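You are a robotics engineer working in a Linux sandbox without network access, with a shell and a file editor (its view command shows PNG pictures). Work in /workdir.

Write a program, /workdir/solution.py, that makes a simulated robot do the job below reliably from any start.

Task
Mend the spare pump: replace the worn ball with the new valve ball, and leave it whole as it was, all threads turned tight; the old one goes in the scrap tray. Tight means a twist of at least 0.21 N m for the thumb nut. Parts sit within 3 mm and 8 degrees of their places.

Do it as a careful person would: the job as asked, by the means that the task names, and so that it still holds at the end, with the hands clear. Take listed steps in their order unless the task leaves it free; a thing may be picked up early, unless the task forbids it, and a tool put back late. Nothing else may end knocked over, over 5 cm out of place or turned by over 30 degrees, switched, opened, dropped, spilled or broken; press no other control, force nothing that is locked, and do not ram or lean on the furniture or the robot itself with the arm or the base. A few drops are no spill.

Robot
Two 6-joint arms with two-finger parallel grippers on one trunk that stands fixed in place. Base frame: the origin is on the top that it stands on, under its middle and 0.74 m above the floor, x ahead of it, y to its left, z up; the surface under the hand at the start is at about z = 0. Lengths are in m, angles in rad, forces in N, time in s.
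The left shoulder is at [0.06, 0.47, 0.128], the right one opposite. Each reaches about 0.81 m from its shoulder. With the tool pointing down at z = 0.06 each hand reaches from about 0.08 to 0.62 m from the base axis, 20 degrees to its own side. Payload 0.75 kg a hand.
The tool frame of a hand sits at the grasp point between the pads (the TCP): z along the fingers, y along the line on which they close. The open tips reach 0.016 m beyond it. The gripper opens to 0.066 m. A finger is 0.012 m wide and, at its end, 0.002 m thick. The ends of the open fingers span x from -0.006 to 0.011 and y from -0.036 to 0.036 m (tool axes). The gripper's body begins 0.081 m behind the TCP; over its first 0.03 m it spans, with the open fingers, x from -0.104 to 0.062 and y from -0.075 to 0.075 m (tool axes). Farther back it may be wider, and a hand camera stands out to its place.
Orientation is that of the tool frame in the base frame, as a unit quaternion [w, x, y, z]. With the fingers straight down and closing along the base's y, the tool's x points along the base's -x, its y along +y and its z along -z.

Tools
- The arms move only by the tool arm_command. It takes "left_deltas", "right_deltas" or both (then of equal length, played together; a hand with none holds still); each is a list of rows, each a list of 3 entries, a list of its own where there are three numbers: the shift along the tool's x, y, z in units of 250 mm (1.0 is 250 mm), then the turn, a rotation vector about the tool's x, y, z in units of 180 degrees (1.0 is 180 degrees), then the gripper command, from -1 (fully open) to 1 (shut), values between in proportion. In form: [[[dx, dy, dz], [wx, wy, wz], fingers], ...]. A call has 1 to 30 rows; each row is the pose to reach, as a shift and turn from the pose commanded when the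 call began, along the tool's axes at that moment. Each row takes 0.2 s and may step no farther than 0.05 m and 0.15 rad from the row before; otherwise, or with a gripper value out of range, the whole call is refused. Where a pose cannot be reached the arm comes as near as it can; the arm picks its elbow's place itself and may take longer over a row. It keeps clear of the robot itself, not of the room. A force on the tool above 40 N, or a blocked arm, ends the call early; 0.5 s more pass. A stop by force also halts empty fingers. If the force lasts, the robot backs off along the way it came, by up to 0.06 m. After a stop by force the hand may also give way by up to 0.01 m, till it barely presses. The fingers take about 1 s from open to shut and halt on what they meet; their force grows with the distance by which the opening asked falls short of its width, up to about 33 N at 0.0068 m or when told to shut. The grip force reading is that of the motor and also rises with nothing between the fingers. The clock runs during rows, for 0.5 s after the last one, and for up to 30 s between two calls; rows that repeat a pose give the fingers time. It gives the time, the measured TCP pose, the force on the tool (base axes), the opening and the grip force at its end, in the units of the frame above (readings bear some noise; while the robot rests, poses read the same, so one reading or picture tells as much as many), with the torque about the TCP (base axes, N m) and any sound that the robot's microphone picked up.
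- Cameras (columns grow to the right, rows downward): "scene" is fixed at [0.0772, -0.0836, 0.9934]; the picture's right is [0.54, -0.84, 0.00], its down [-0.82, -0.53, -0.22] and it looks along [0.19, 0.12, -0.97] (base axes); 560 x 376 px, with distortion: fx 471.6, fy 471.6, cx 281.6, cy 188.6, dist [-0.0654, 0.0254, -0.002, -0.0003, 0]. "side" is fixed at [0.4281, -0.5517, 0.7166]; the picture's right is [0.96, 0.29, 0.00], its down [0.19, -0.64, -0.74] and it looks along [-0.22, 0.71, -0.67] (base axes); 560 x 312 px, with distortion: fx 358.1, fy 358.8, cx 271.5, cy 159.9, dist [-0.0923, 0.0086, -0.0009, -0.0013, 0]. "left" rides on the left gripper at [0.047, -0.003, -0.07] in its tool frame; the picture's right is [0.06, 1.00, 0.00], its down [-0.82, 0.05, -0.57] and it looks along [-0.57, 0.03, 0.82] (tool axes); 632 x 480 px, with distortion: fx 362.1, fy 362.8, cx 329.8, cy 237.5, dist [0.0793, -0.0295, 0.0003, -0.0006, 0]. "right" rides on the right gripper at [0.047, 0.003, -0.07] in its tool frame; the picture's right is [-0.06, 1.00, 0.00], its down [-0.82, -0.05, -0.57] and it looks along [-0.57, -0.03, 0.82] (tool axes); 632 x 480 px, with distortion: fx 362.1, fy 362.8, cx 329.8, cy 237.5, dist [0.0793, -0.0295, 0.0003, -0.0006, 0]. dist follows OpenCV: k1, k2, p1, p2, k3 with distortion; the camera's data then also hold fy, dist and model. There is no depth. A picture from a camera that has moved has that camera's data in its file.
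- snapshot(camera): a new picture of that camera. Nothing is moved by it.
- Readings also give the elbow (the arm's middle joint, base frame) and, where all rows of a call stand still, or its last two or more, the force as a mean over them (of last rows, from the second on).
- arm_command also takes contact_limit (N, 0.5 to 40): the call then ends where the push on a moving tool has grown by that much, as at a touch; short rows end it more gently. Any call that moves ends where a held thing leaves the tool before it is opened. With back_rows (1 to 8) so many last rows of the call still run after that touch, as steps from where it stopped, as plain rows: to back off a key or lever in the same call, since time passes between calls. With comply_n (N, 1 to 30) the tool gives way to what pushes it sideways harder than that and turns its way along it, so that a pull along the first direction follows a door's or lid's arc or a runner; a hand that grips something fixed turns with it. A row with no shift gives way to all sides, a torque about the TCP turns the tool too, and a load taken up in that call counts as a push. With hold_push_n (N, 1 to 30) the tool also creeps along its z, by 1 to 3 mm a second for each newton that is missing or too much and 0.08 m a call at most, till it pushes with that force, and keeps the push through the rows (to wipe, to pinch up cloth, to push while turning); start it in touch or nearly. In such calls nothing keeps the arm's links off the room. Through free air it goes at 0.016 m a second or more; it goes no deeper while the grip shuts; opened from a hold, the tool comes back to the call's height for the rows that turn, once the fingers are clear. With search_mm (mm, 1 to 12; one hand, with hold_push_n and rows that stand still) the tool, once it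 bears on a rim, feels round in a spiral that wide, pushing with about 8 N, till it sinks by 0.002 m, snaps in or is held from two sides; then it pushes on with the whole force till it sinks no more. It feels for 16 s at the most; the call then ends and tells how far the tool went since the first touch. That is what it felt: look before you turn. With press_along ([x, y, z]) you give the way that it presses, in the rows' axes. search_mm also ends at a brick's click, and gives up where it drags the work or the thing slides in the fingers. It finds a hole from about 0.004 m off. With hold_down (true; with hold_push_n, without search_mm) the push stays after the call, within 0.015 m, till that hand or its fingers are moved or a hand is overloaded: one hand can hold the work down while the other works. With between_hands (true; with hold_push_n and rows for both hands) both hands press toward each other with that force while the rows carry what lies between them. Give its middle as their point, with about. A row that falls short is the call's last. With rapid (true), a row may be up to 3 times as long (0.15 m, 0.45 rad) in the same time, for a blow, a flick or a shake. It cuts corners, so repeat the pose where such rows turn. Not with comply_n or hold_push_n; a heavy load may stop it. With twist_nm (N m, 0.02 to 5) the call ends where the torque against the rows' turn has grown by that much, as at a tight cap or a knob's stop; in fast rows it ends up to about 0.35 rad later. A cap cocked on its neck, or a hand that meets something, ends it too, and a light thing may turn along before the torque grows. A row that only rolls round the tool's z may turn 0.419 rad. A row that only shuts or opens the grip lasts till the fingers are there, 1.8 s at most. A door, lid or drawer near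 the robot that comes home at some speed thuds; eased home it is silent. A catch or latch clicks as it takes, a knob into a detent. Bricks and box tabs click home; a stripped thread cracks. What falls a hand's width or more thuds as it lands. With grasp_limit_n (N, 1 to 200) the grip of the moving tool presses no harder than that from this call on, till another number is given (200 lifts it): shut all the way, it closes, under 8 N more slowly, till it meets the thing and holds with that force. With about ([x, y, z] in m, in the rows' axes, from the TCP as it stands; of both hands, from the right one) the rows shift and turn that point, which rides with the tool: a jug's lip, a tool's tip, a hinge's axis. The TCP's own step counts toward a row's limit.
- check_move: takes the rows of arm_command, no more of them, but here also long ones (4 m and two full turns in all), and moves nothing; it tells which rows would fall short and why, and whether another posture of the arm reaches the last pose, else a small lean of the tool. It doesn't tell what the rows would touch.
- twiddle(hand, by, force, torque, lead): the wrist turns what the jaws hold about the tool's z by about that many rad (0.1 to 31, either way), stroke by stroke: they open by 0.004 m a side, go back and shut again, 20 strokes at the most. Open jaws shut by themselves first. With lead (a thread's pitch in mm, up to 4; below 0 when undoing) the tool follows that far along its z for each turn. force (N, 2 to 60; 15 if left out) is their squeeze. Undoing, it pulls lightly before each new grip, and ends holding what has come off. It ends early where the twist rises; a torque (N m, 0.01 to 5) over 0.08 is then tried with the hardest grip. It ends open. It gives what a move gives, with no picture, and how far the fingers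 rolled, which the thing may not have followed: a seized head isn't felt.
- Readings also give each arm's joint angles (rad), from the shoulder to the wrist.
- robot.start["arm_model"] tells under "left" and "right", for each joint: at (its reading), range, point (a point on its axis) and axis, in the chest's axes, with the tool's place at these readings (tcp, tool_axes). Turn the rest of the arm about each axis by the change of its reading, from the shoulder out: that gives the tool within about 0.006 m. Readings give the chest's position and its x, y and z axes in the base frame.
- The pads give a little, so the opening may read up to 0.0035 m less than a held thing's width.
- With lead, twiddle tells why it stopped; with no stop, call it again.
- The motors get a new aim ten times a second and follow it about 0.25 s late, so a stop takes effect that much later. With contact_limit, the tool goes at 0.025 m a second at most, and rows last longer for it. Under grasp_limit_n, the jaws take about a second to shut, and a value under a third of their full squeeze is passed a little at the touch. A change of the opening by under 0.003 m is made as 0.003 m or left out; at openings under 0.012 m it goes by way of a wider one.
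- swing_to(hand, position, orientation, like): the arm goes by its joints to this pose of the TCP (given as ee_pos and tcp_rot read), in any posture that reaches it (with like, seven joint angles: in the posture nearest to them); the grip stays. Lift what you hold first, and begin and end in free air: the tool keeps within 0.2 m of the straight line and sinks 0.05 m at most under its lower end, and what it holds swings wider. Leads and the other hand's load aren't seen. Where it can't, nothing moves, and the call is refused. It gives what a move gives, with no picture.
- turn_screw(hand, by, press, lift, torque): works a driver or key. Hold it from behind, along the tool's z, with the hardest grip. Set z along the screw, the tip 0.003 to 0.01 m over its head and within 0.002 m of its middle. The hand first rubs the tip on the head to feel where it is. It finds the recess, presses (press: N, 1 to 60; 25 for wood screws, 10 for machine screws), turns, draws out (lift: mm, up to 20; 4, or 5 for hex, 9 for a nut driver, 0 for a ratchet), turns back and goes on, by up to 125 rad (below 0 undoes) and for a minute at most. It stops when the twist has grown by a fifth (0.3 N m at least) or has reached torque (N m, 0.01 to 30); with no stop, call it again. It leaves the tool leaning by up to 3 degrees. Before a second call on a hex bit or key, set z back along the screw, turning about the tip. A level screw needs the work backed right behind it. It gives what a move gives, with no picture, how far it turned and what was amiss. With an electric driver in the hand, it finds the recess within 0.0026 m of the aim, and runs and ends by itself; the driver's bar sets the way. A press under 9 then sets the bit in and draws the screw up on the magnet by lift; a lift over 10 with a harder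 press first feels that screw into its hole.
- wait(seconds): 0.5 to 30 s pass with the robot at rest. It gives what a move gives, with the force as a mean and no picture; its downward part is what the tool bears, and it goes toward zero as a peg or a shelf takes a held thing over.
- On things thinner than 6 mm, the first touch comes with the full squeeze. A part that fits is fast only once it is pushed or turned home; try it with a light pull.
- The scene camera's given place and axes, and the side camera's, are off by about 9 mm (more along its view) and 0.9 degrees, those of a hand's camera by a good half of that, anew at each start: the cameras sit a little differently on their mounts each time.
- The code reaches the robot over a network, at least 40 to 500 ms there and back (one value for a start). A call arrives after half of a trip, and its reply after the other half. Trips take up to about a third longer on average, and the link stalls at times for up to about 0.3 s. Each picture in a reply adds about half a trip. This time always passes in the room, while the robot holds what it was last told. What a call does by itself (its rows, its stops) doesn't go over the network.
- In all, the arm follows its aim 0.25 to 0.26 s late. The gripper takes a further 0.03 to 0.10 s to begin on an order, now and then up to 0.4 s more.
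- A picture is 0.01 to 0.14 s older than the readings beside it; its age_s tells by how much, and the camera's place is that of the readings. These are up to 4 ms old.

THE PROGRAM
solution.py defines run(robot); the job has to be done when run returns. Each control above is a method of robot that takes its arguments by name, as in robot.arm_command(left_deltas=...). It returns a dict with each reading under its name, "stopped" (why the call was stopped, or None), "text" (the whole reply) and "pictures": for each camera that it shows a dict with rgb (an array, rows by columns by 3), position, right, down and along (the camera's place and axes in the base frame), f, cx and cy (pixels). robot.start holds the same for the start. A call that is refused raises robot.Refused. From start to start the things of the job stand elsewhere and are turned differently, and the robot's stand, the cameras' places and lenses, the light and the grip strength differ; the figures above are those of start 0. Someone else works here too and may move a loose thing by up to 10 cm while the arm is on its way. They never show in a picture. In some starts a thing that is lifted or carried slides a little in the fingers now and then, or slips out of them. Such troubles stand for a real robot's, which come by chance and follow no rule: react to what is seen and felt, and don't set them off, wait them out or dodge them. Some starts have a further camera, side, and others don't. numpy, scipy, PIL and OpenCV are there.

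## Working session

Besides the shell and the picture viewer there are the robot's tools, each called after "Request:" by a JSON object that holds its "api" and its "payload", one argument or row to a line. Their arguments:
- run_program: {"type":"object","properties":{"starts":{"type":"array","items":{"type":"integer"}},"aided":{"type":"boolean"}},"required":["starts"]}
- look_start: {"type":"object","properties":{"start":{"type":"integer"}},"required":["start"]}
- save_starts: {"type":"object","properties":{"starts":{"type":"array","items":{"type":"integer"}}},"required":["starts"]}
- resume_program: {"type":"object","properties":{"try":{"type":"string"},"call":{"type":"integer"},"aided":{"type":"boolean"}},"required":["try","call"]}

Start 0 reads:
time: 0.0
left_ee_pos: [0.267, 0.1141, 0.3063]
left_tcp_rot: [-0.003, 0.0, 1.0, 0.005]
left_force: [-0.1, 0.1, 0.4]
left_ft_torque: [0.01, -0.01, 0.01]
left_gripper_width: 0.0659
left_grip_force: 0.0
left_joint angles: [1.044, 0.25, 0.0, 0.974, 0.0, 1.93, 1.044]
left_elbow: [0.1259, 0.3558, 0.4041]
right_ee_pos: [0.28, -0.0765, 0.3057]
right_tcp_rot: [-0.003, -0.002, 1.0, -0.005]
right_force: [0.3, -0.5, -0.2]
right_ft_torque: [0.01, 0.02, -0.01]
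right_gripper_width: 0.0659
right_grip_force: 0.2
right_joint angles: [1.061, 0.452, 0.0, 0.658, 0.0, 2.044, 1.058]
right_elbow: [0.1502, -0.3091, 0.372]
chest position: [-0.0, 0.0002, 0.128]
chest axes: [[1.0, 0.0004, 0.0], [-0.0004, 1.0, 0.0], [0.0, 0.0, 1.0]]
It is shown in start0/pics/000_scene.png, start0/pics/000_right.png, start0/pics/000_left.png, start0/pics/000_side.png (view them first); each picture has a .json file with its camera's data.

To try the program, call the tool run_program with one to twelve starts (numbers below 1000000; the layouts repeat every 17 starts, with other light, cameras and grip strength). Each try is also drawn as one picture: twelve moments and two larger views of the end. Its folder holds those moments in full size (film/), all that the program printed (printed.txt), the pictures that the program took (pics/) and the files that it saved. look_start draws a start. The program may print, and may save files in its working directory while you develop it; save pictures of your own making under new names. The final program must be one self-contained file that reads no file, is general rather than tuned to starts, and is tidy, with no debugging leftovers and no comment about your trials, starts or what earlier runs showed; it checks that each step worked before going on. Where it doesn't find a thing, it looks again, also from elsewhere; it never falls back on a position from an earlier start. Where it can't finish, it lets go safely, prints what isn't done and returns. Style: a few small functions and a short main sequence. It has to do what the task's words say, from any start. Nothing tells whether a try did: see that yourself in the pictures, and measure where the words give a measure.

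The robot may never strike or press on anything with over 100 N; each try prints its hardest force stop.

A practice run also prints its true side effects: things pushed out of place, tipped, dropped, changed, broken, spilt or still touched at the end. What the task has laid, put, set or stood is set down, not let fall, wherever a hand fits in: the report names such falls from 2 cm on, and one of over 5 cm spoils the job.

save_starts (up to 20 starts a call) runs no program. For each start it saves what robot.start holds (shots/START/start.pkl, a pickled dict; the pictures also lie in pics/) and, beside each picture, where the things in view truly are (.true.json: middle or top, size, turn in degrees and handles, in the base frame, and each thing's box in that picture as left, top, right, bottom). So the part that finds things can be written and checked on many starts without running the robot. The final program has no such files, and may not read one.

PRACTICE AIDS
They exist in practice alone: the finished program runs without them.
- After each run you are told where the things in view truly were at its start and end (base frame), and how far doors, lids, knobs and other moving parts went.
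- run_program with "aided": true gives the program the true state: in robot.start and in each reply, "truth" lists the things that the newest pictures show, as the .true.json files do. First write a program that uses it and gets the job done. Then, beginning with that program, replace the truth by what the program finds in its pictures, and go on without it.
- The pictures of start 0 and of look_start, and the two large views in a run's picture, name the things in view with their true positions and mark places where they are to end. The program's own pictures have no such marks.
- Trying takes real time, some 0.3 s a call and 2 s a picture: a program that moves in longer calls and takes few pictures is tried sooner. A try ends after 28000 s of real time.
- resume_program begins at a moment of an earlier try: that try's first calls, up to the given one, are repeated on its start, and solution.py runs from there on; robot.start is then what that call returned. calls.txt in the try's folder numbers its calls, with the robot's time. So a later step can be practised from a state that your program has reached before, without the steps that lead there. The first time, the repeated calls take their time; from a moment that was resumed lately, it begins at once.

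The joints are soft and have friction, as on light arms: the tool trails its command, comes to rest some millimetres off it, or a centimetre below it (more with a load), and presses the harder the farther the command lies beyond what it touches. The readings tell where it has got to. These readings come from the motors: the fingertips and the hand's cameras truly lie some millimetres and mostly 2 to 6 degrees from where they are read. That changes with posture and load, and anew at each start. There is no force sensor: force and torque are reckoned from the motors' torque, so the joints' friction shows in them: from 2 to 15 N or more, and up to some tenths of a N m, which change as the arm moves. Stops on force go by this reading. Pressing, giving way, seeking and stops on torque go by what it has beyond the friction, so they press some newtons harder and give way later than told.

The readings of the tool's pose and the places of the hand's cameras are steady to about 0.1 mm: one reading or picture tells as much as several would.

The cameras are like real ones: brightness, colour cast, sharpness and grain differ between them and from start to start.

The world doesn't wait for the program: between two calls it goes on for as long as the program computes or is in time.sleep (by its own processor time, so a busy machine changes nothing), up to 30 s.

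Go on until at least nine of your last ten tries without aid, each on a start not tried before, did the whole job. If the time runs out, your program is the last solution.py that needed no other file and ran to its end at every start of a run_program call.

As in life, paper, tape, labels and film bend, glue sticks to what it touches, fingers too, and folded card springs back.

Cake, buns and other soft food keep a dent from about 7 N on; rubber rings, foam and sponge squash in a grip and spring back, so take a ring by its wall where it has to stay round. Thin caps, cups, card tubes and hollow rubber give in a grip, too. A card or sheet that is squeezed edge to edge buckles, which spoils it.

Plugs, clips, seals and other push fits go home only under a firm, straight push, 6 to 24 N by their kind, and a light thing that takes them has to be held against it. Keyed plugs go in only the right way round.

```bash
cd /workdir && ls -laR . | head -50 && cat start0/pics/*.json && nproc && free -g && python3 --version && pip list 2>/dev/null
```

```text
.:
total 16
drwxr-xr-x  4 agent agent 4096 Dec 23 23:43 .
drwxr-xr-x 22 root  root  4096 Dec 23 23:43 ..
drwxr-xr-x  2 agent agent 4096 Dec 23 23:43 pics
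drwxr-xr-x  3 agent agent 4096 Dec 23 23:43 start0

./pics:
total 8
drwxr-xr-x 2 agent agent 4096 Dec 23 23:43 .
drwxr-xr-x 4 agent agent 4096 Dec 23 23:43 ..

./start0:
total 12
drwxr-xr-x 3 agent agent 4096 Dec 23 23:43 .
drwxr-xr-x 4 agent agent 4096 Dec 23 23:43 ..
drwxr-xr-x 2 agent agent 4096 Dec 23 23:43 pics

./start0/pics:
total 1332
drwxr-xr-x 2 agent agent   4096 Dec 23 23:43 .
drwxr-xr-x 3 agent agent   4096 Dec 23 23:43 ..
-rw-r--r-- 1 agent agent    272 Jan  1  1970 000_left.json
-rw-r--r-- 1 agent agent 383856 Jan  1  1970 000_left.png
-rw-r--r-- 1 agent agent    279 Jan  1  1970 000_right.json
-rw-r--r-- 1 agent agent 373899 Jan  1  1970 000_right.png
-rw-r--r-- 1 agent agent    277 Jan  1  1970 000_scene.json
-rw-r--r-- 1 agent agent 307953 Jan  1  1970 000_scene.png
-rw-r--r-- 1 agent agent    278 Jan  1  1970 000_side.json
-rw-r--r-- 1 agent agent 262345 Jan  1  1970 000_side.png
{"position": [0.219, 0.1108, 0.3766], "right": [-0.059, 0.9982, 0.0097], "down": [0.82, 0.0428, 0.5708], "along": [0.5694, 0.0416, -0.821], "f": 362.1, "cx": 329.8, "cy": 237.5, "fy": 362.8, "dist": [0.0793, -0.0295, 0.0003, -0.0006, 0], "model": "radial", "age_s": 0.075}{"position": [0.2333, -0.0737, 0.3762], "right": [0.0576, 0.9983, -0.0113], "down": [0.8199, -0.0409, 0.571], "along": [0.5696, -0.0422, -0.8208], "f": 362.1, "cx": 329.8, "cy": 237.5, "fy": 362.8, "dist": [0.0793, -0.0295, 0.0003, -0.0006, 0], "model": "radial", "age_s": 0.097}{"position": [0.0772, -0.0836, 0.9934], "right": [0.5446, -0.8387, 0.0], "down": [-0.8174, -0.5309, -0.2236], "along": [0.1875, 0.1218, -0.9747], "f": 471.6, "cx": 281.6, "cy": 188.6, "fy": 471.6, "dist": [-0.0654, 0.0254, -0.002, -0.0003, 0], "model": "radial", "age_s": 0.08}{"position": [0.4281, -0.5517, 0.7166], "right": [0.9572, 0.2893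, 0.0], "down": [0.1932, -0.6392, -0.7444], "along": [-0.2154, 0.7125, -0.6678], "f": 358.1, "cx": 271.5, "cy": 159.9, "fy": 358.8, "dist": [-0.0923, 0.0086, -0.0009, -0.0013, 0], "model": "radial", "age_s": 0.091}2
               total        used        free      shared  buff/cache   available
Mem:               3           0           3           0           0           3
Swap:              0           0           0
Python 3.13.15
```

View /workdir/start0/pics/000_scene.png

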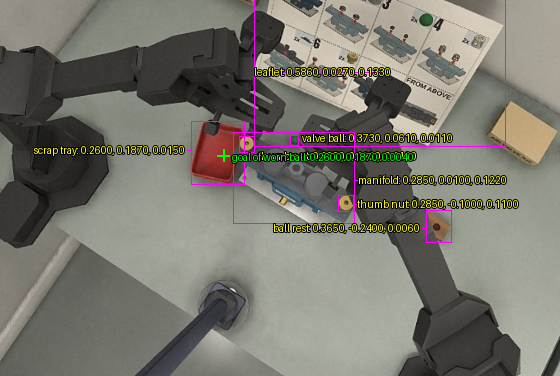

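View /workdir/start0/pics/000_right.png

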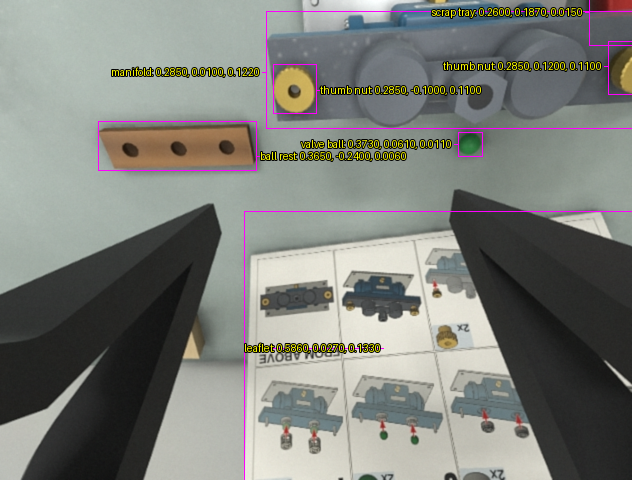

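View /workdir/start0/pics/000_left.png

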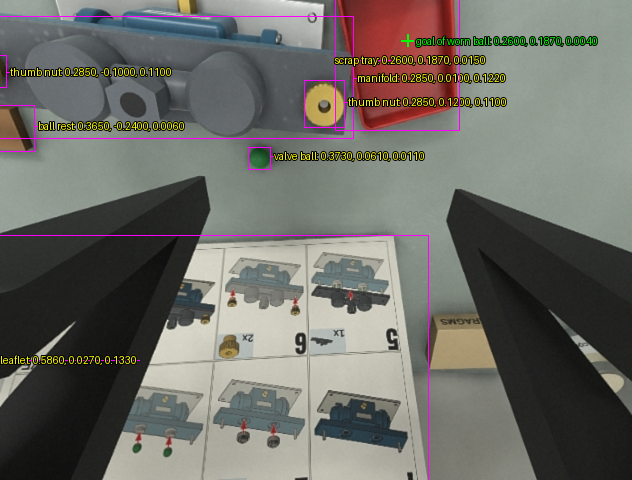

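View /workdir/start0/pics/000_side.png

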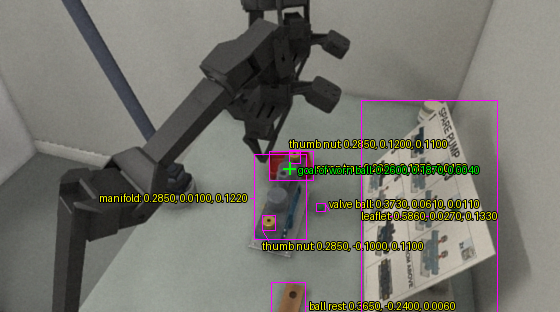

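Request:
{"api": "save_starts", "payload": {
  "starts": [0,1,2,3,4,5,6,7,8,9,10,11,12,13,14,15,16]
}}

```text
shots/0: start.pkl, pics/000_scene.true.json, pics/000_right.true.json, pics/000_left.true.json, pics/000_side.true.json
shots/1: start.pkl, pics/000_scene.true.json, pics/000_right.true.json, pics/000_left.true.json, pics/000_side.true.json
shots/2: start.pkl, pics/000_scene.true.json, pics/000_right.true.json, pics/000_left.true.json, pics/000_side.true.json
shots/3: start.pkl, pics/000_scene.true.json, pics/000_right.true.json, pics/000_left.true.json, pics/000_side.true.json
shots/4: start.pkl, pics/000_scene.true.json, pics/000_right.true.json, pics/000_left.true.json, pics/000_side.true.json
shots/5: start.pkl, pics/000_scene.true.json, pics/000_right.true.json, pics/000_left.true.json, pics/000_side.true.json
shots/6: start.pkl, pics/000_scene.true.json, pics/000_right.true.json, pics/000_left.true.json, pics/000_side.true.json
shots/7: start.pkl, pics/000_scene.true.json, pics/000_right.true.json, pics/000_left.true.json, pics/000_side.true.json
shots/8: start.pkl, pics/000_scene.true.json, pics/000_right.true.json, pics/000_left.true.json, pics/000_side.true.json
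shots/9: start.pkl, pics/000_scene.true.json, pics/000_right.true.json, pics/000_left.true.json, pics/000_side.true.json
shots/10: start.pkl, pics/000_scene.true.json, pics/000_right.true.json, pics/000_left.true.json, pics/000_side.true.json
shots/11: start.pkl, pics/000_scene.true.json, pics/000_right.true.json, pics/000_left.true.json, pics/000_side.true.json
shots/12: start.pkl, pics/000_scene.true.json, pics/000_right.true.json, pics/000_left.true.json, pics/000_side.true.json
shots/13: start.pkl, pics/000_scene.true.json, pics/000_right.true.json, pics/000_left.true.json, pics/000_side.true.json
shots/14: start.pkl, pics/000_scene.true.json, pics/000_right.true.json, pics/000_left.true.json, pics/000_side.true.json
shots/15: start.pkl, pics/000_scene.true.json, pics/000_right.true.json, pics/000_left.true.json, pics/000_side.true.json
shots/16: start.pkl, pics/000_scene.true.json, pics/000_right.true.json, pics/000_left.true.json, pics/000_side.true.json
```

```bash
cd /workdir && cat > tab.py <<'E'
import json,glob,pickle,sys
for s in sorted(int(x.split('/')[1]) for x in glob.glob('shots/*')):
    T={}
    for f in glob.glob(f'shots/{s}/pics/*.true.json'):
        for t in json.load(open(f))['things']:
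            T[(t['name'],tuple(t.get('centre',t.get('top'))))]=t
    d=pickle.load(open(f'shots/{s}/start.pkl','rb'))
    print('==',s,list(d['pictures']),d['left_ee_pos'],d['right_ee_pos'],d['chest position'],d['arm_model']['left']['point'][1],d['pictures']['scene']['position'])
    for k in sorted(T):
        t=T[k]; print('   ',k,t['size'],t['yaw'])
E
python3 tab.py
```

```text
== 0 ['scene', 'right', 'left', 'side'] [0.267, 0.1141, 0.3063] [0.28, -0.0765, 0.3057] [-0.0, 0.0002, 0.128] [0.06, 0.47, 0.0] [ 0.0772 -0.0836  0.9934]
    ('ball rest', (0.365, -0.24, 0.006)) [0.15, 0.04, 0.012] -90.0
    ('leaflet', (0.586, 0.027, 0.133)) [0.42, 0.193, 0.265] -83.0
    ('manifold', (0.285, 0.01, 0.122)) [0.256, 0.054, 0.068] -90.0
    ('pump scrap', (0.26, 0.187, 0.004)) [0.114, 0.084] -161.0
    ('scrap tray', (0.26, 0.187, 0.015)) [0.12, 0.09, 0.03] -161.0
    ('thumb nut', (0.285, -0.1, 0.11)) [0.028, 0.028, 0.024] -90.0
    ('thumb nut', (0.285, 0.12, 0.11)) [0.028, 0.028, 0.024] -90.0
    ('valve ball', (0.373, 0.061, 0.011)) [0.022, 0.022, 0.022] 163.0
== 1 ['scene', 'right', 'left', 'side'] [0.2715, 0.1012, 0.3062] [0.3048, -0.1815, 0.3064] [-0.0002, -0.0001, 0.128] [0.06, 0.47, 0.0] [0.0669 0.1594 1.3518]
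    ('ball rest', (0.365, -0.29, 0.006)) [0.15, 0.04, 0.012] -90.0
    ('leaflet', (0.595, -0.002, 0.133)) [0.42, 0.193, 0.265] -83.0
    ('manifold', (0.285, -0.04, 0.122)) [0.256, 0.054, 0.068] -90.0
    ('pump scrap', (0.372, 0.185, 0.004)) [0.114, 0.084] -109.0
    ('scrap tray', (0.372, 0.185, 0.015)) [0.12, 0.09, 0.03] -109.0
    ('thumb nut', (0.285, -0.15, 0.11)) [0.028, 0.028, 0.024] -90.0
    ('thumb nut', (0.285, 0.07, 0.11)) [0.028, 0.028, 0.024] -90.0
    ('valve ball', (0.384, -0.111, 0.011)) [0.022, 0.022, 0.022] 86.0
== 2 ['scene', 'right', 'left', 'side'] [0.2569, 0.1354, 0.3068] [0.2724, -0.1013, 0.3059] [0.0, -0.0001, 0.1281] [0.06, 0.47, 0.0] [ 0.0043 -0.0462  0.9756]
    ('ball rest', (0.365, -0.29, 0.006)) [0.15, 0.04, 0.012] -90.0
    ('leaflet', (0.551, -0.064, 0.133)) [0.42, 0.193, 0.265] -97.0
    ('manifold', (0.285, -0.04, 0.122)) [0.256, 0.054, 0.068] -90.0
    ('pump scrap', (0.321, 0.213, 0.004)) [0.114, 0.084] 69.0
    ('scrap tray', (0.321, 0.213, 0.015)) [0.12, 0.09, 0.03] 69.0
    ('thumb nut', (0.285, -0.15, 0.11)) [0.028, 0.028, 0.024] -90.0
    ('thumb nut', (0.285, 0.07, 0.11)) [0.028, 0.028, 0.024] -90.0
    ('valve ball', (0.379, 0.056, 0.011)) [0.022, 0.022, 0.022] -167.0
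== 3 ['scene', 'right', 'left', 'side'] [0.2723, 0.1006, 0.3066] [0.2584, -0.1318, 0.3068] [-0.0, -0.0, 0.128] [0.06, 0.47, 0.0] [ 0.0066 -0.091   0.9859]
    ('ball rest', (0.365, -0.29, 0.006)) [0.15, 0.04, 0.012] -90.0
    ('leaflet', (0.603, -0.008, 0.133)) [0.42, 0.193, 0.265] -86.0
    ('manifold', (0.285, -0.04, 0.122)) [0.256, 0.054, 0.068] -90.0
    ('pump scrap', (0.32, 0.238, 0.004)) [0.114, 0.084] -71.0
    ('scrap tray', (0.32, 0.238, 0.015)) [0.12, 0.09, 0.03] -71.0
    ('thumb nut', (0.285, -0.15, 0.11)) [0.028, 0.028, 0.024] -90.0
    ('thumb nut', (0.285, 0.07, 0.11)) [0.028, 0.028, 0.024] -90.0
    ('valve ball', (0.195, -0.158, 0.011)) [0.022, 0.022, 0.022] -2.0
== 4 ['scene', 'right', 'left', 'side'] [0.3046, 0.1825, 0.3382] [0.2772, -0.0866, 0.3061] [0.0001, -0.0001, 0.1279] [0.06, 0.47, 0.0] [-0.1345  0.1704  1.298 ]
    ('ball rest', (0.315, -0.24, 0.006)) [0.15, 0.04, 0.012] -90.0
    ('leaflet', (0.536, 0.063, 0.133)) [0.42, 0.193, 0.265] -90.0
    ('manifold', (0.235, 0.01, 0.122)) [0.256, 0.054, 0.068] -90.0
    ('pump scrap', (0.293, 0.223, 0.004)) [0.114, 0.084] -62.0
    ('scrap tray', (0.293, 0.223, 0.015)) [0.12, 0.09, 0.03] -62.0
    ('thumb nut', (0.235, -0.1, 0.11)) [0.028, 0.028, 0.024] -90.0
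    ('thumb nut', (0.235, 0.12, 0.11)) [0.028, 0.028, 0.024] -90.0
    ('valve ball', (0.393, 0.041, 0.011)) [0.022, 0.022, 0.022] 95.0
== 5 ['scene', 'right', 'left', 'side'] [0.2606, 0.1276, 0.3065] [0.2762, -0.0889, 0.3058] [-0.0001, -0.0001, 0.1281] [0.06, 0.47, 0.0] [0.0053 0.1823 1.0091]
    ('ball rest', (0.265, -0.19, 0.006)) [0.15, 0.04, 0.012] -90.0
    ('leaflet', (0.517, 0.079, 0.133)) [0.42, 0.193, 0.265] -94.0
    ('manifold', (0.185, 0.06, 0.122)) [0.256, 0.054, 0.068] -90.0
    ('pump scrap', (0.313, 0.113, 0.004)) [0.114, 0.084] 19.0
    ('scrap tray', (0.313, 0.113, 0.015)) [0.12, 0.09, 0.03] 19.0
    ('sealed spares carton', (0.545, -0.305, 0.015)) [0.12, 0.09, 0.03] -94.0
    ('thumb nut', (0.185, -0.05, 0.11)) [0.028, 0.028, 0.024] -90.0
    ('thumb nut', (0.185, 0.17, 0.11)) [0.028, 0.028, 0.024] -90.0
    ('valve ball', (0.137, -0.198, 0.011)) [0.022, 0.022, 0.022] -30.0
== 6 ['scene', 'right', 'left', 'side'] [0.2693, 0.1091, 0.3058] [0.281, -0.0734, 0.3054] [-0.0, -0.0001, 0.128] [0.06, 0.47, 0.0] [0.0212 0.1827 0.9914]
    ('ball rest', (0.315, -0.24, 0.006)) [0.15, 0.04, 0.012] -90.0
    ('leaflet', (0.53, 0.008, 0.133)) [0.42, 0.193, 0.265] -94.0
    ('manifold', (0.235, 0.01, 0.122)) [0.256, 0.054, 0.068] -90.0
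    ('pump scrap', (0.324, 0.236, 0.004)) [0.114, 0.084] 66.0
    ('scrap tray', (0.324, 0.236, 0.015)) [0.12, 0.09, 0.03] 66.0
    ('thumb nut', (0.235, -0.1, 0.11)) [0.028, 0.028, 0.024] -90.0
    ('thumb nut', (0.235, 0.12, 0.11)) [0.028, 0.028, 0.024] -90.0
    ('valve ball', (0.38, -0.078, 0.011)) [0.022, 0.022, 0.022] -170.0
== 7 ['scene', 'right', 'left', 'side'] [0.2843, 0.061, 0.3057] [0.299, -0.1909, 0.3073] [-0.0001, 0.0001, 0.128] [0.06, 0.47, 0.0] [-0.0424  0.0493  1.0253]
    ('ball rest', (0.365, -0.29, 0.006)) [0.15, 0.04, 0.012] -90.0
    ('leaflet', (0.575, -0.008, 0.133)) [0.42, 0.193, 0.265] -96.0
    ('manifold', (0.285, -0.04, 0.122)) [0.256, 0.054, 0.068] -90.0
    ('pump scrap', (0.282, 0.188, 0.004)) [0.114, 0.084] -118.0
    ('scrap tray', (0.282, 0.188, 0.015)) [0.12, 0.09, 0.03] -118.0
    ('thumb nut', (0.285, -0.15, 0.11)) [0.028, 0.028, 0.024] -90.0
    ('thumb nut', (0.285, 0.07, 0.11)) [0.028, 0.028, 0.024] -90.0
    ('valve ball', (0.472, -0.304, 0.011)) [0.022, 0.022, 0.022] -47.0
== 8 ['scene', 'right', 'left', 'side'] [0.3073, 0.1769, 0.307] [0.2797, -0.0773, 0.3059] [0.0001, -0.0001, 0.128] [0.06, 0.47, 0.0] [-0.1302 -0.2582  1.2947]
    ('ball rest', (0.315, -0.24, 0.006)) [0.15, 0.04, 0.012] -90.0
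    ('leaflet', (0.541, -0.01, 0.133)) [0.42, 0.193, 0.265] -79.0
    ('manifold', (0.235, 0.01, 0.122)) [0.256, 0.054, 0.068] -90.0
    ('pump scrap', (0.271, 0.222, 0.004)) [0.114, 0.084] 19.0
    ('scrap tray', (0.271, 0.222, 0.015)) [0.12, 0.09, 0.03] 19.0
    ('thumb nut', (0.235, -0.1, 0.11)) [0.028, 0.028, 0.024] -90.0
    ('thumb nut', (0.235, 0.12, 0.11)) [0.028, 0.028, 0.024] -90.0
    ('valve ball', (0.36, 0.009, 0.011)) [0.022, 0.022, 0.022] -64.0
== 9 ['scene', 'right', 'left', 'side'] [0.29, 0.2038, 0.3073] [0.2833, -0.0651, 0.3056] [-0.0, 0.0001, 0.128] [0.06, 0.47, 0.0] [-0.0525 -0.133   0.9724]
    ('ball rest', (0.265, -0.19, 0.006)) [0.15, 0.04, 0.012] -90.0
    ('leaflet', (0.515, 0.088, 0.133)) [0.42, 0.193, 0.265] -89.0
    ('manifold', (0.185, 0.06, 0.122)) [0.256, 0.054, 0.068] -90.0
    ('pump scrap', (0.325, 0.072, 0.004)) [0.114, 0.084] -65.0
    ('scrap tray', (0.325, 0.072, 0.015)) [0.12, 0.09, 0.03] -65.0
    ('sealed spares carton', (0.545, 0.425, 0.015)) [0.12, 0.09, 0.03] -84.0
    ('thumb nut', (0.185, -0.05, 0.11)) [0.028, 0.028, 0.024] -90.0
    ('thumb nut', (0.185, 0.17, 0.11)) [0.028, 0.028, 0.024] -90.0
    ('valve ball', (0.326, -0.143, 0.011)) [0.022, 0.022, 0.022] -38.0
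== 10 ['scene', 'right', 'left', 'side'] [0.2779, 0.0849, 0.3064] [0.311, -0.1704, 0.3066] [0.0001, -0.0001, 0.128] [0.06, 0.47, 0.0] [-0.1002  0.1762  1.3244]
    ('ball rest', (0.365, -0.29, 0.006)) [0.15, 0.04, 0.012] -90.0
    ('leaflet', (0.6, -0.042, 0.133)) [0.42, 0.193, 0.265] -87.0
    ('manifold', (0.285, -0.04, 0.122)) [0.256, 0.054, 0.068] -90.0
    ('pump scrap', (0.392, 0.197, 0.004)) [0.114, 0.084] -147.0
    ('scrap tray', (0.392, 0.197, 0.015)) [0.12, 0.09, 0.03] -147.0
    ('thumb nut', (0.285, -0.15, 0.11)) [0.028, 0.028, 0.024] -90.0
    ('thumb nut', (0.285, 0.07, 0.11)) [0.028, 0.028, 0.024] -90.0
    ('valve ball', (0.447, -0.164, 0.011)) [0.022, 0.022, 0.022] 161.0
== 11 ['scene', 'right', 'left', 'side'] [0.3002, 0.4703, 0.3318] [0.301, -0.1876, 0.3345] [-0.0001, -0.0001, 0.1279] [0.06, 0.47, 0.0] [-0.0644  0.1677  1.0451]
    ('ball rest', (0.365, -0.29, 0.006)) [0.15, 0.04, 0.012] -90.0
    ('leaflet', (0.566, -0.029, 0.133)) [0.42, 0.193, 0.265] -71.0
    ('manifold', (0.285, -0.04, 0.122)) [0.256, 0.054, 0.068] -90.0
    ('pump scrap', (0.322, 0.16, 0.004)) [0.114, 0.084] -2.0
    ('scrap tray', (0.322, 0.16, 0.015)) [0.12, 0.09, 0.03] -2.0
    ('thumb nut', (0.285, -0.15, 0.11)) [0.028, 0.028, 0.024] -90.0
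    ('thumb nut', (0.285, 0.07, 0.11)) [0.028, 0.028, 0.024] -90.0
    ('valve ball', (0.175, -0.164, 0.011)) [0.022, 0.022, 0.022] -114.0
== 12 ['scene', 'right', 'left', 'side'] [0.2744, 0.0951, 0.3065] [0.2698, -0.1075, 0.3058] [0.0, 0.0, 0.1278] [0.06, 0.47, 0.0] [-0.0159  0.1748  1.0193]
    ('ball rest', (0.265, -0.29, 0.006)) [0.15, 0.04, 0.012] -90.0
    ('leaflet', (0.472, -0.097, 0.133)) [0.42, 0.193, 0.265] -96.0
    ('manifold', (0.185, -0.04, 0.122)) [0.256, 0.054, 0.068] -90.0
    ('pump scrap', (0.299, 0.252, 0.004)) [0.114, 0.084] -81.0
    ('scrap tray', (0.299, 0.252, 0.015)) [0.12, 0.09, 0.03] -81.0
    ('thumb nut', (0.185, -0.15, 0.11)) [0.028, 0.028, 0.024] -90.0
    ('thumb nut', (0.185, 0.07, 0.11)) [0.028, 0.028, 0.024] -90.0
    ('valve ball', (0.29, -0.055, 0.011)) [0.022, 0.022, 0.022] 47.0
== 13 ['scene', 'right', 'left', 'side'] [0.2908, 0.2028, 0.307] [0.3007, -0.4697, 0.3261] [0.0001, 0.0001, 0.1281] [0.06, 0.47, 0.0] [ 0.172  -0.166   1.1182]
    ('ball rest', (0.315, -0.19, 0.006)) [0.15, 0.04, 0.012] -90.0
    ('leaflet', (0.503, 0.088, 0.133)) [0.42, 0.193, 0.265] -85.0
    ('manifold', (0.235, 0.06, 0.122)) [0.256, 0.054, 0.068] -90.0
    ('painted swatch', (0.615, -0.46, 0.009)) [0.1, 0.056, 0.018] -120.0
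    ('pump scrap', (0.304, 0.279, 0.004)) [0.114, 0.084] 7.0
    ('scrap tray', (0.304, 0.279, 0.015)) [0.12, 0.09, 0.03] 7.0
    ('thumb nut', (0.235, -0.05, 0.11)) [0.028, 0.028, 0.024] -90.0
    ('thumb nut', (0.235, 0.17, 0.11)) [0.028, 0.028, 0.024] -90.0
    ('valve ball', (0.09, -0.025, 0.011)) [0.022, 0.022, 0.022] 23.0
== 14 ['scene', 'right', 'left', 'side'] [0.2696, 0.1071, 0.3061] [0.2627, -0.123, 0.3063] [-0.0001, 0.0001, 0.1282] [0.06, 0.47, 0.0] [0.2025 0.0706 1.0451]
    ('ball rest', (0.265, -0.29, 0.006)) [0.15, 0.04, 0.012] -90.0
    ('leaflet', (0.495, -0.077, 0.133)) [0.42, 0.193, 0.265] -93.0
    ('manifold', (0.185, -0.04, 0.122)) [0.256, 0.054, 0.068] -90.0
    ('pump scrap', (0.166, 0.222, 0.004)) [0.114, 0.084] 177.0
    ('scrap tray', (0.166, 0.222, 0.015)) [0.12, 0.09, 0.03] 177.0
    ('thumb nut', (0.185, -0.15, 0.11)) [0.028, 0.028, 0.024] -90.0
    ('thumb nut', (0.185, 0.07, 0.11)) [0.028, 0.028, 0.024] -90.0
    ('valve ball', (0.298, -0.094, 0.011)) [0.022, 0.022, 0.022] 169.0
== 15 ['scene', 'right', 'left', 'side'] [0.3135, 0.2777, 0.3075] [0.3006, -0.4701, 0.3259] [0.0001, -0.0, 0.1279] [0.06, 0.47, 0.0] [-0.0807 -0.3349  1.0447]
    ('ball rest', (0.215, -0.24, 0.006)) [0.15, 0.04, 0.012] -90.0
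    ('leaflet', (0.412, -0.002, 0.133)) [0.42, 0.193, 0.265] -80.0
    ('manifold', (0.135, 0.01, 0.122)) [0.256, 0.054, 0.068] -90.0
    ('painted swatch', (0.515, -0.51, 0.009)) [0.1, 0.056, 0.018] -120.0
    ('pump scrap', (0.084, 0.193, 0.004)) [0.114, 0.084] -158.0
    ('scrap tray', (0.084, 0.193, 0.015)) [0.12, 0.09, 0.03] -158.0
    ('sealed lacquer tin', (0.505, -0.74, 0.039)) [0.072, 0.072, 0.077] -113.0
    ('sealed lacquer tin', (0.505, 0.54, 0.039)) [0.072, 0.072, 0.077] -45.0
    ('sealed spares carton', (0.495, -0.355, 0.015)) [0.12, 0.09, 0.03] -94.0
    ('sealed spares carton', (0.495, 0.375, 0.015)) [0.12, 0.09, 0.03] -84.0
    ('thumb nut', (0.135, -0.1, 0.11)) [0.028, 0.028, 0.024] -90.0
    ('thumb nut', (0.135, 0.12, 0.11)) [0.028, 0.028, 0.024] -90.0
    ('valve ball', (0.274, 0.118, 0.011)) [0.022, 0.022, 0.022] 132.0
== 16 ['scene', 'right', 'left', 'side'] [0.2787, 0.0816, 0.3068] [0.288, -0.2064, 0.3072] [-0.0001, 0.0001, 0.128] [0.06, 0.47, 0.0] [-0.0437 -0.2026  0.9825]
    ('ball rest', (0.265, -0.29, 0.006)) [0.15, 0.04, 0.012] -90.0
    ('leaflet', (0.487, -0.096, 0.133)) [0.42, 0.193, 0.265] -94.0
    ('manifold', (0.185, -0.04, 0.122)) [0.256, 0.054, 0.068] -90.0
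    ('pump scrap', (0.214, 0.192, 0.004)) [0.114, 0.084] -21.0
    ('scrap tray', (0.214, 0.192, 0.015)) [0.12, 0.09, 0.03] -21.0
    ('sealed spares carton', (0.545, -0.405, 0.015)) [0.12, 0.09, 0.03] -94.0
    ('thumb nut', (0.185, -0.15, 0.11)) [0.028, 0.028, 0.024] -90.0
    ('thumb nut', (0.185, 0.07, 0.11)) [0.028, 0.028, 0.024] -90.0
    ('valve ball', (0.267, -0.15, 0.011)) [0.022, 0.022, 0.022] -164.0
```

```bash
cd /workdir && mkdir -p view && python3 -c "
import cv2,numpy as np
for cam in ['scene','left','right','side']:
    ims=[cv2.imread(f'shots/{s}/pics/000_{cam}.png') for s in range(17)]
    print(cam,set(i.shape for i in ims if i is not None))
    ims=[cv2.resize(i,(ims[0].shape[1],ims[0].shape[0])) for i in ims]
    ims+= [np.zeros_like(ims[0])]
    for k in range(2):
        m=np.vstack([np.hstack(ims[k*9+r*3:k*9+r*3+3]) for r in range(3)])
        cv2.imwrite(f'view/{cam}{k}.png',m)
"
```

```text
scene {(376, 560, 3)}
left {(480, 632, 3)}
right {(480, 632, 3)}
side {(312, 560, 3)}
```

View /workdir/view/scene0.png

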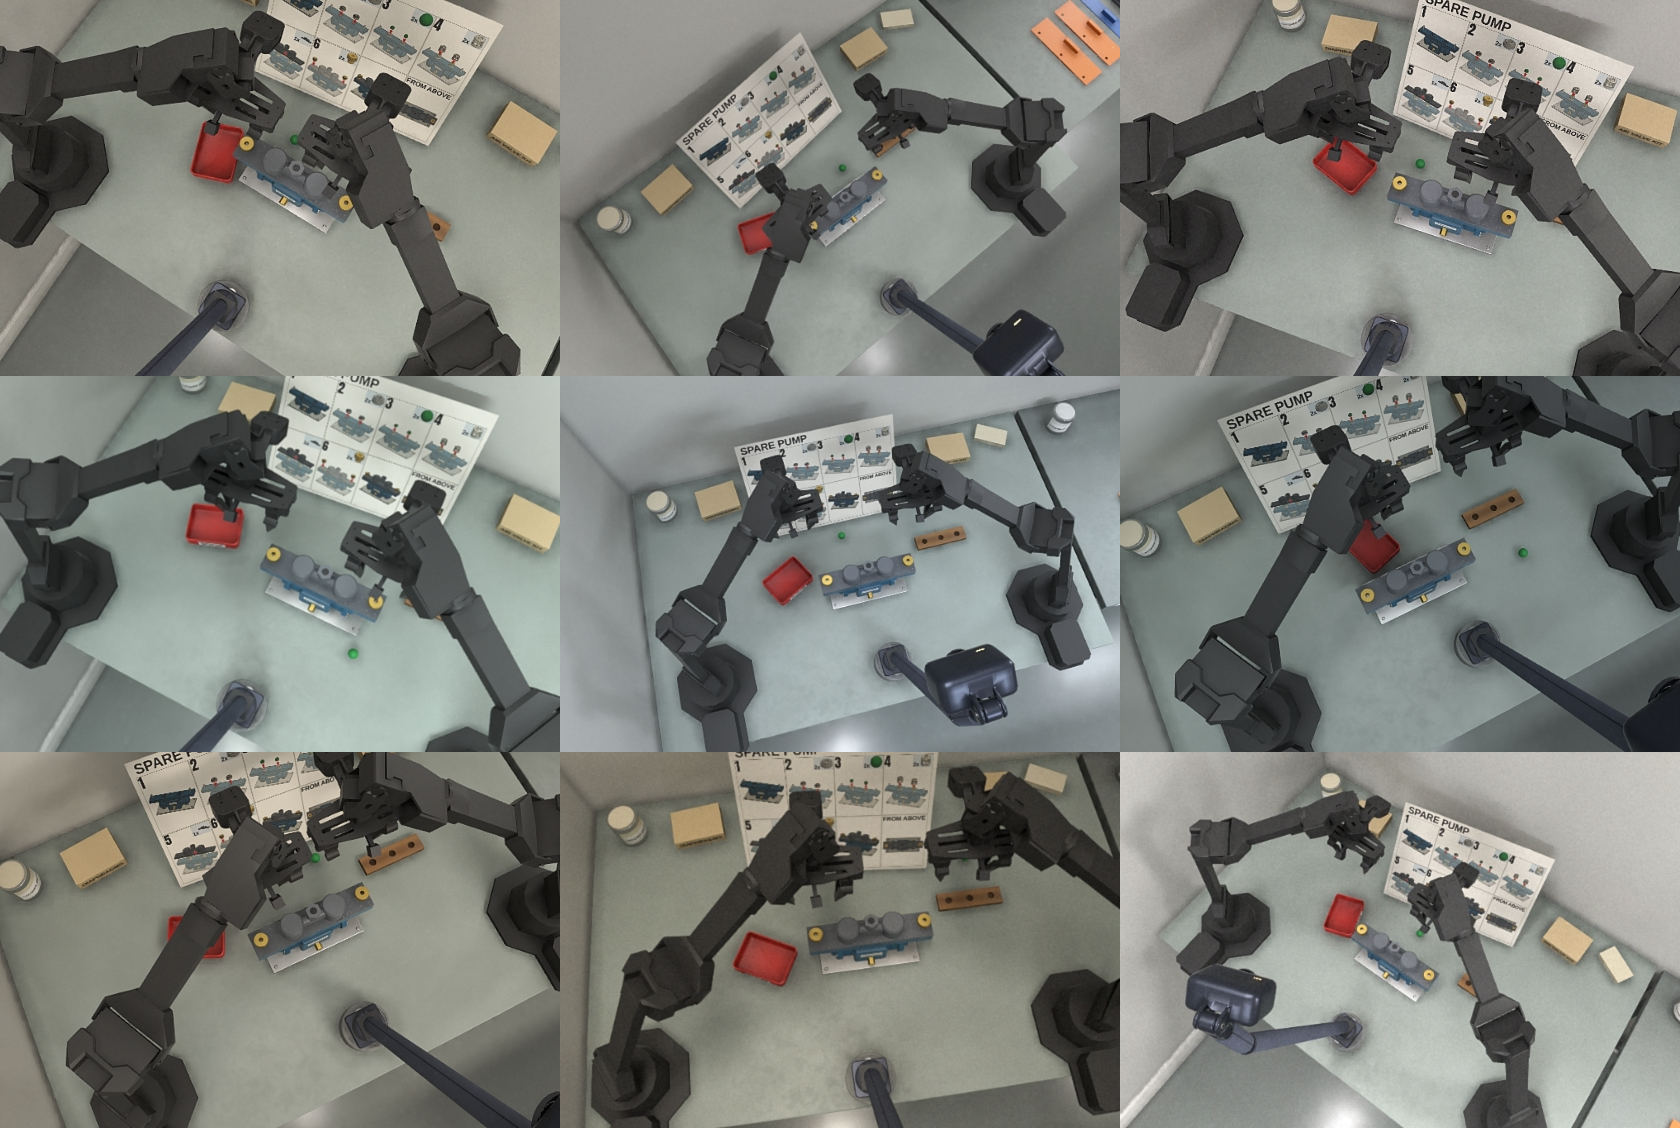

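View /workdir/view/scene1.png

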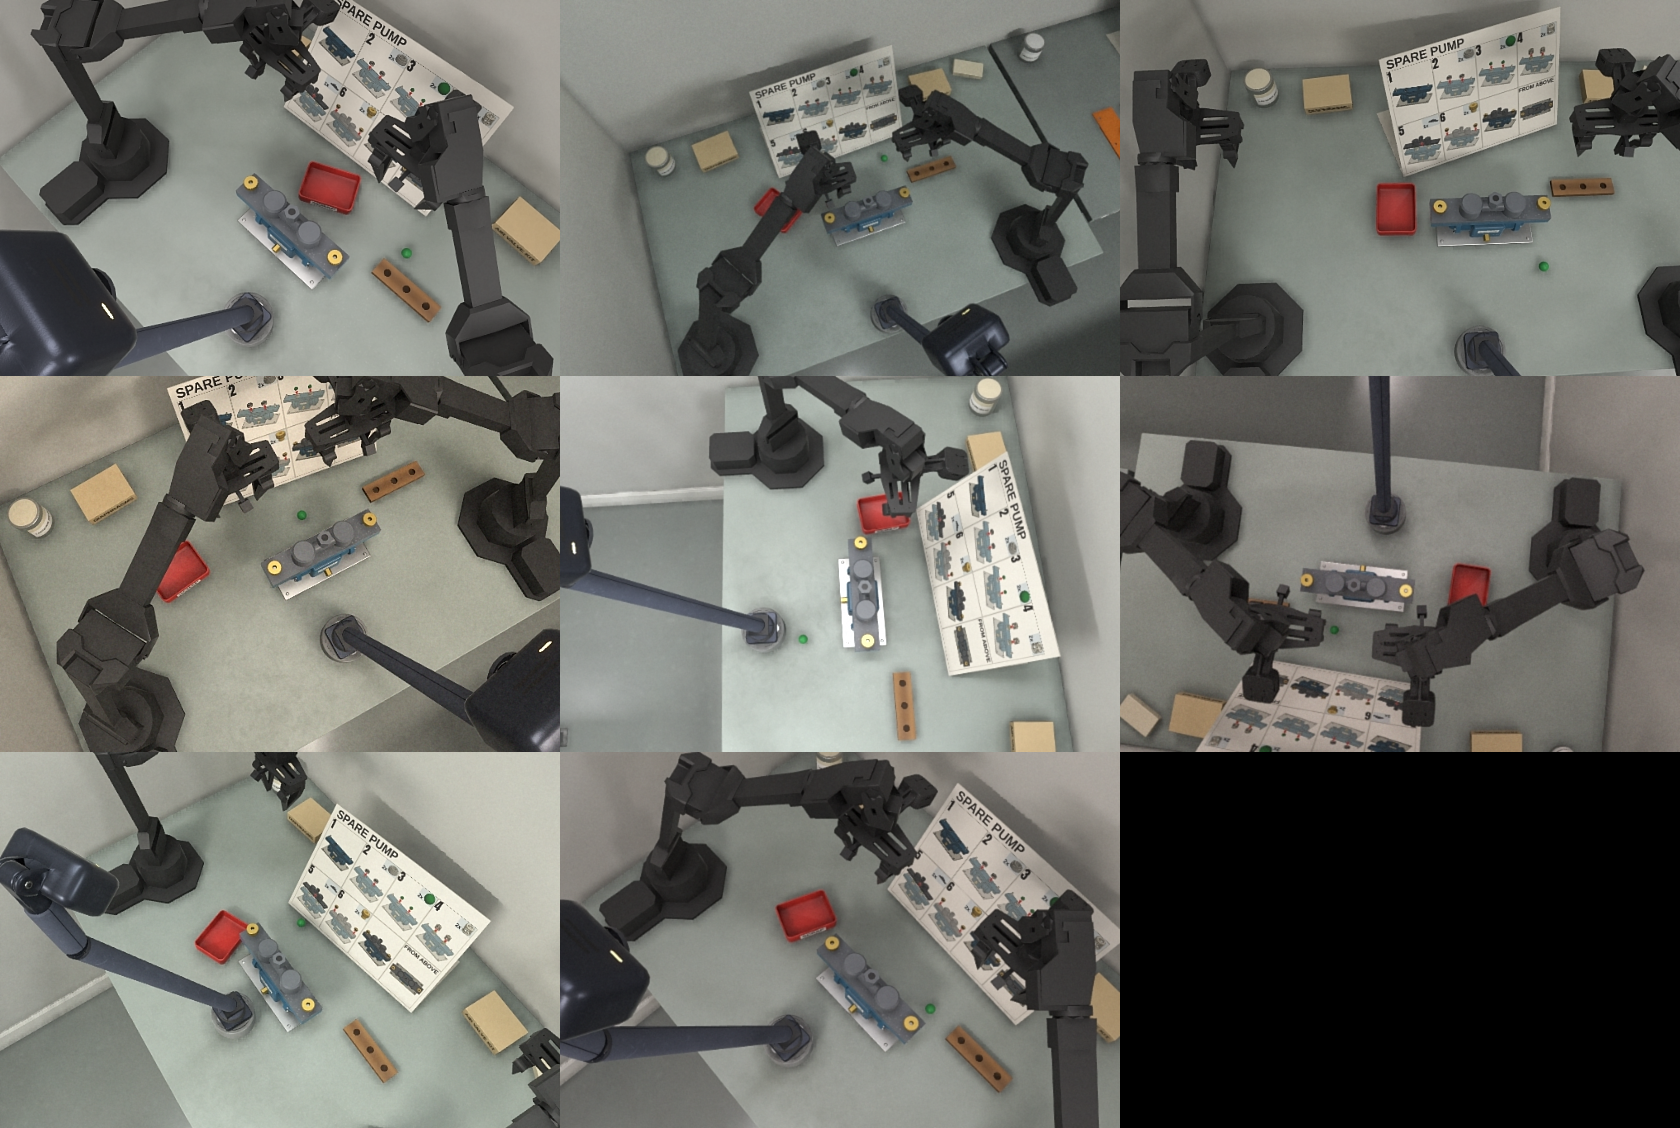

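```bash
cd /workdir && mkdir -p dev && cat > dev/lib0.py <<'E'
import numpy as np, cv2, pickle
from scipy.spatial.transform import Rotation as Rot
np.set_printoptions(precision=4, suppress=True, linewidth=200)
DOWN = np.diag([-1.0, 1.0, -1.0])
def rv(v): return Rot.from_rotvec(v).as_matrix()
def down(yaw=0.0): return rv([0,0,yaw]) @ DOWN
def qmat(q): return Rot.from_quat(q, scalar_first=True).as_matrix()
class Arm:
    def __init__(s, robot, side):
        s.robot, s.side = robot, side
        s.take(robot.start)
        s.cp, s.cR = s.p.copy(), s.R.copy()
        s.g = -1.0
    def take(s, r):
        s.r = r
        s.p = np.array(r[s.side+'_ee_pos']); s.R = qmat(r[s.side+'_tcp_rot'])
        s.f = np.array(r[s.side+'_force']); s.t = np.array(r[s.side+'_ft_torque'])
        s.w = r[s.side+'_gripper_width']; s.gf = r[s.side+'_grip_force']; s.q=np.array(r[s.side+'_joint angles'])
    def move(s, p=None, R=None, g=None, step=0.03, turn=0.12, hold=0, **kw):
        p = s.cp if p is None else np.array(p, float); R = s.cR if R is None else R
        if g is not None: s.g = g
        d = s.cR.T @ (p - s.cp); w = Rot.from_matrix(s.cR.T @ R).as_rotvec()
        n = int(max(1, np.ceil(np.linalg.norm(d)/step), np.ceil(np.linalg.norm(w)/turn)))
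        rows = [[(d*k/n/0.25).tolist(), (w*k/n/np.pi).tolist(), s.g] for k in list(range(1,n+1))+[n]*hold]
        r = s.robot.arm_command(**{s.side+'_deltas': rows}, **kw)
        s.cp, s.cR = p, R
        s.take(r)
        return r
    def show(s, tag=''):
        print(tag, 't',s.r['time'], 'cmd', s.cp, 'err mm', (s.p-s.cp)*1000, 'rot deg', np.degrees(Rot.from_matrix(s.R@s.cR.T).as_rotvec()).round(2), 'f', s.f, 'tq', s.t, 'w', s.w, s.gf, 'q', s.q, s.r['stopped'])
E
cat > dev/e1.py <<'E'
def run(robot):
    print([a for a in dir(robot) if not a.startswith('_')])
    L, A = Arm(robot,'left'), Arm(robot,'right')
    r = L.move([0.25,0.35,0.3]); L.show(); print(r['text']); print(r.keys(), r['pictures'].keys())
    R = rv([0,-0.55,0])@DOWN
    for y in (-0.11, 0.02, 0.15):
        A.move([0.45,y,0.24], R); A.show()
        r=robot.snapshot(camera='right')
    print(r['text'], r.keys())
    for y in (0.15, 0.02, -0.11):
        A.move([0.45,y,0.19], rv([0,-0.3,0])@DOWN); A.show()
        robot.snapshot(camera='right')
    A.move([0.40,-0.11,0.25], DOWN); A.show()
    A.move([0.285,-0.1,0.2], DOWN); A.show(); robot.snapshot(camera='right')
    A.move([0.285,-0.1,0.16], DOWN); A.show(); robot.snapshot(camera='right')
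    A.move([0.285,-0.1,0.22], DOWN); A.show()
    A.move([0.24,0.01,0.22], DOWN); A.show(); robot.snapshot(camera='right')
    A.move([0.19,0.01,0.22], DOWN); A.show()
    A.move([0.19,0.01,0.10], DOWN); A.show(); robot.snapshot(camera='right')
    A.move([0.21,-0.08,0.10], rv([0,-0.4,0])@DOWN); A.show(); robot.snapshot(camera='right')
    A.move(g=1,hold=3); A.show(); robot.snapshot(camera='right')
    A.move(g=0,hold=3); A.show(); robot.snapshot(camera='right')
    robot.snapshot(camera='scene')
E
cat dev/lib0.py dev/e1.py > solution.py
```

```text
(no output)
```

Request:
{"api": "run_program", "payload": {
  "starts": [0],
  "aided": true
}}

```text
start 0: the program ran to its end; ended at 35 s after 31 calls; force stops 0; side effects: none; picture: runs/002_start0/film.png
truly, at the start (base frame, m): valve ball middle [0.373, 0.061, 0.011], turned 163.0 degrees; manifold middle [0.285, 0.01, 0.122], turned -90.0 degrees; thumb nut middle [0.285, 0.12, 0.11], turned -90.0 degrees; thumb nut middle [0.285, -0.1, 0.11], turned -90.0 degrees; pump scrap top [0.26, 0.187, 0.004], turned -161.0 degrees; scrap tray middle [0.26, 0.187, 0.015], turned -161.0 degrees; ball rest middle [0.365, -0.24, 0.006], turned -90.0 degrees; leaflet middle [0.586, 0.027, 0.133], turned -83.0 degrees
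truly, at the end (base frame, m): valve ball middle [0.373, 0.061, 0.011], turned 163.0 degrees; manifold middle [0.285, 0.01, 0.122], turned -90.0 degrees; thumb nut middle [0.285, 0.12, 0.11], turned -90.0 degrees; thumb nut middle [0.285, -0.1, 0.11], turned -90.0 degrees; pump scrap top [0.26, 0.187, 0.004], turned -161.0 degrees; ball rest middle [0.365, -0.24, 0.006], turned -90.0 degrees; scrap tray middle [0.26, 0.187, 0.015], turned -161.0 degrees; sealed spares carton middle [0.645, -0.355, 0.015], turned -94.0 degrees; leaflet middle [0.586, 0.027, 0.133], turned -83.0 degrees
     0.859  0.     0.267 -0.421  1.703  0.878] None
 t 12.0 cmd [0.45 0.02 0.19] err mm [  -2.8 -164.3   30.1] rot deg [ -0.66 -10.83  -0.22] f [3.2 3.8 1.6] tq [-0.05  0.03 -0.06] w 0.0659 0.1 q [ 0.841  0.279  0.     1.304 -0.386  1.251  0.906] None
 t 14.3 cmd [ 0.45 -0.11  0.19] err mm [  -1.5 -164.7   32.9] rot deg [  0.03 -10.69  -0.23] f [3.3 1.7 1.1] tq [-0.06  0.07 -0.06] w 0.0659 0.1 q [ 0.585 -0.016  0.     1.684 -0.297  1.075  0.675] None
 t 16.2 cmd [ 0.4  -0.11  0.25] err mm [ -11.2 -166.7   18.5] rot deg [ -0.23 -11.14  -0.23] f [ 0.1  0.1 -1.2] tq [ 0.03 -0.07  0.  ] w 0.0659 0.1 q [ 0.59  -0.028  0.     1.482 -0.11   1.529  0.588] None
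 t 18.0 cmd [ 0.285 -0.1    0.2  ] err mm [  -2.3 -166.9    2.8] rot deg [  0.   -11.48  -0.11] f [2.4 1.7 1.1] tq [-0.09  0.1  -0.02] w 0.0659 0.1 q [ 0.838 -0.278  0.     1.962 -0.154  1.325  0.866] None
 t 19.6 cmd [ 0.285 -0.1    0.16 ] err mm [   5.1 -166.5   12.1] rot deg [  1.15 -12.17  -0.23] f [-0.2 -0.1  2. ] tq [-0.06  0.09 -0.01] w 0.0659 0.0 q [ 0.817 -0.257  0.     2.049 -0.152  1.192  0.866] None
 t 21.2 cmd [ 0.285 -0.1    0.22 ] err mm [  -6.8 -168.    -2.2] rot deg [ -0.23 -11.25   0.  ] f [-0.1  0.7 -1.4] tq [ 0.05 -0.09  0.03] w 0.0659 0.0 q [ 0.846 -0.29   0.     1.923 -0.152  1.382  0.866] None
 t 22.9 cmd [0.24 0.01 0.22] err mm [  -7.6 -170.1   -3.1] rot deg [  0.8  -12.06  -0.11] f [-1.8 -3.6 -2.8] tq [ 0.09 -0.03  0.03] w 0.0659 0.0 q [ 1.168 -0.084  0.     1.719 -0.19   1.412  1.19 ] None
 t 24.6 cmd [0.19 0.01 0.22] err mm [  -4.5 -165.3  -18. ] rot deg [ -0.46 -11.82   0.  ] f [0.9 4.2 0.8] tq [-0.04  0.05  0.05] w 0.0659 0.2 q [ 1.309 -0.099  0.     1.785 -0.202  1.414  1.337] None
 t 26.2 cmd [0.19 0.01 0.1 ] err mm [  18.3 -163.9   -2.9] rot deg [  1.03 -12.17   0.  ] f [0.1 0.5 1.7] tq [-0.07  0.04 -0.05] w 0.0659 0.1 q [ 1.244  0.01   0.     2.028 -0.229  1.03   1.356] None
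 t 28.4 cmd [ 0.21 -0.08  0.1 ] err mm [  19.5 -164.2   -9.4] rot deg [  0.   -11.78  -0.59] f [0.3 2.4 1.2] tq [-0.05 -0.02 -0.03] w 0.0659 0.1 q [ 1.328 -0.22   0.     2.429 -0.759  0.932  1.806] None
 t 31.6 cmd [ 0.21 -0.08  0.1 ] err mm [  19.4 -165.8   -9.4] rot deg [ -0.07 -12.1   -0.25] f [-0.4  2.2 -0.8] tq [-0.05 -0.06  0.  ] w 0.0 23.3 q [ 1.332 -0.227  0.     2.438 -0.768  0.929  1.808] None
 t 34.1 cmd [ 0.21 -0.08  0.1 ] err mm [  19.6 -166.1   -9.4] rot deg [  0.05 -12.1   -0.22] f [-0.4  1.7 -0.8] tq [-0.08 -0.05 -0.02] w 0.033 0.1 q [ 1.33  -0.227  0.     2.438 -0.768  0.929  1.808] None
```

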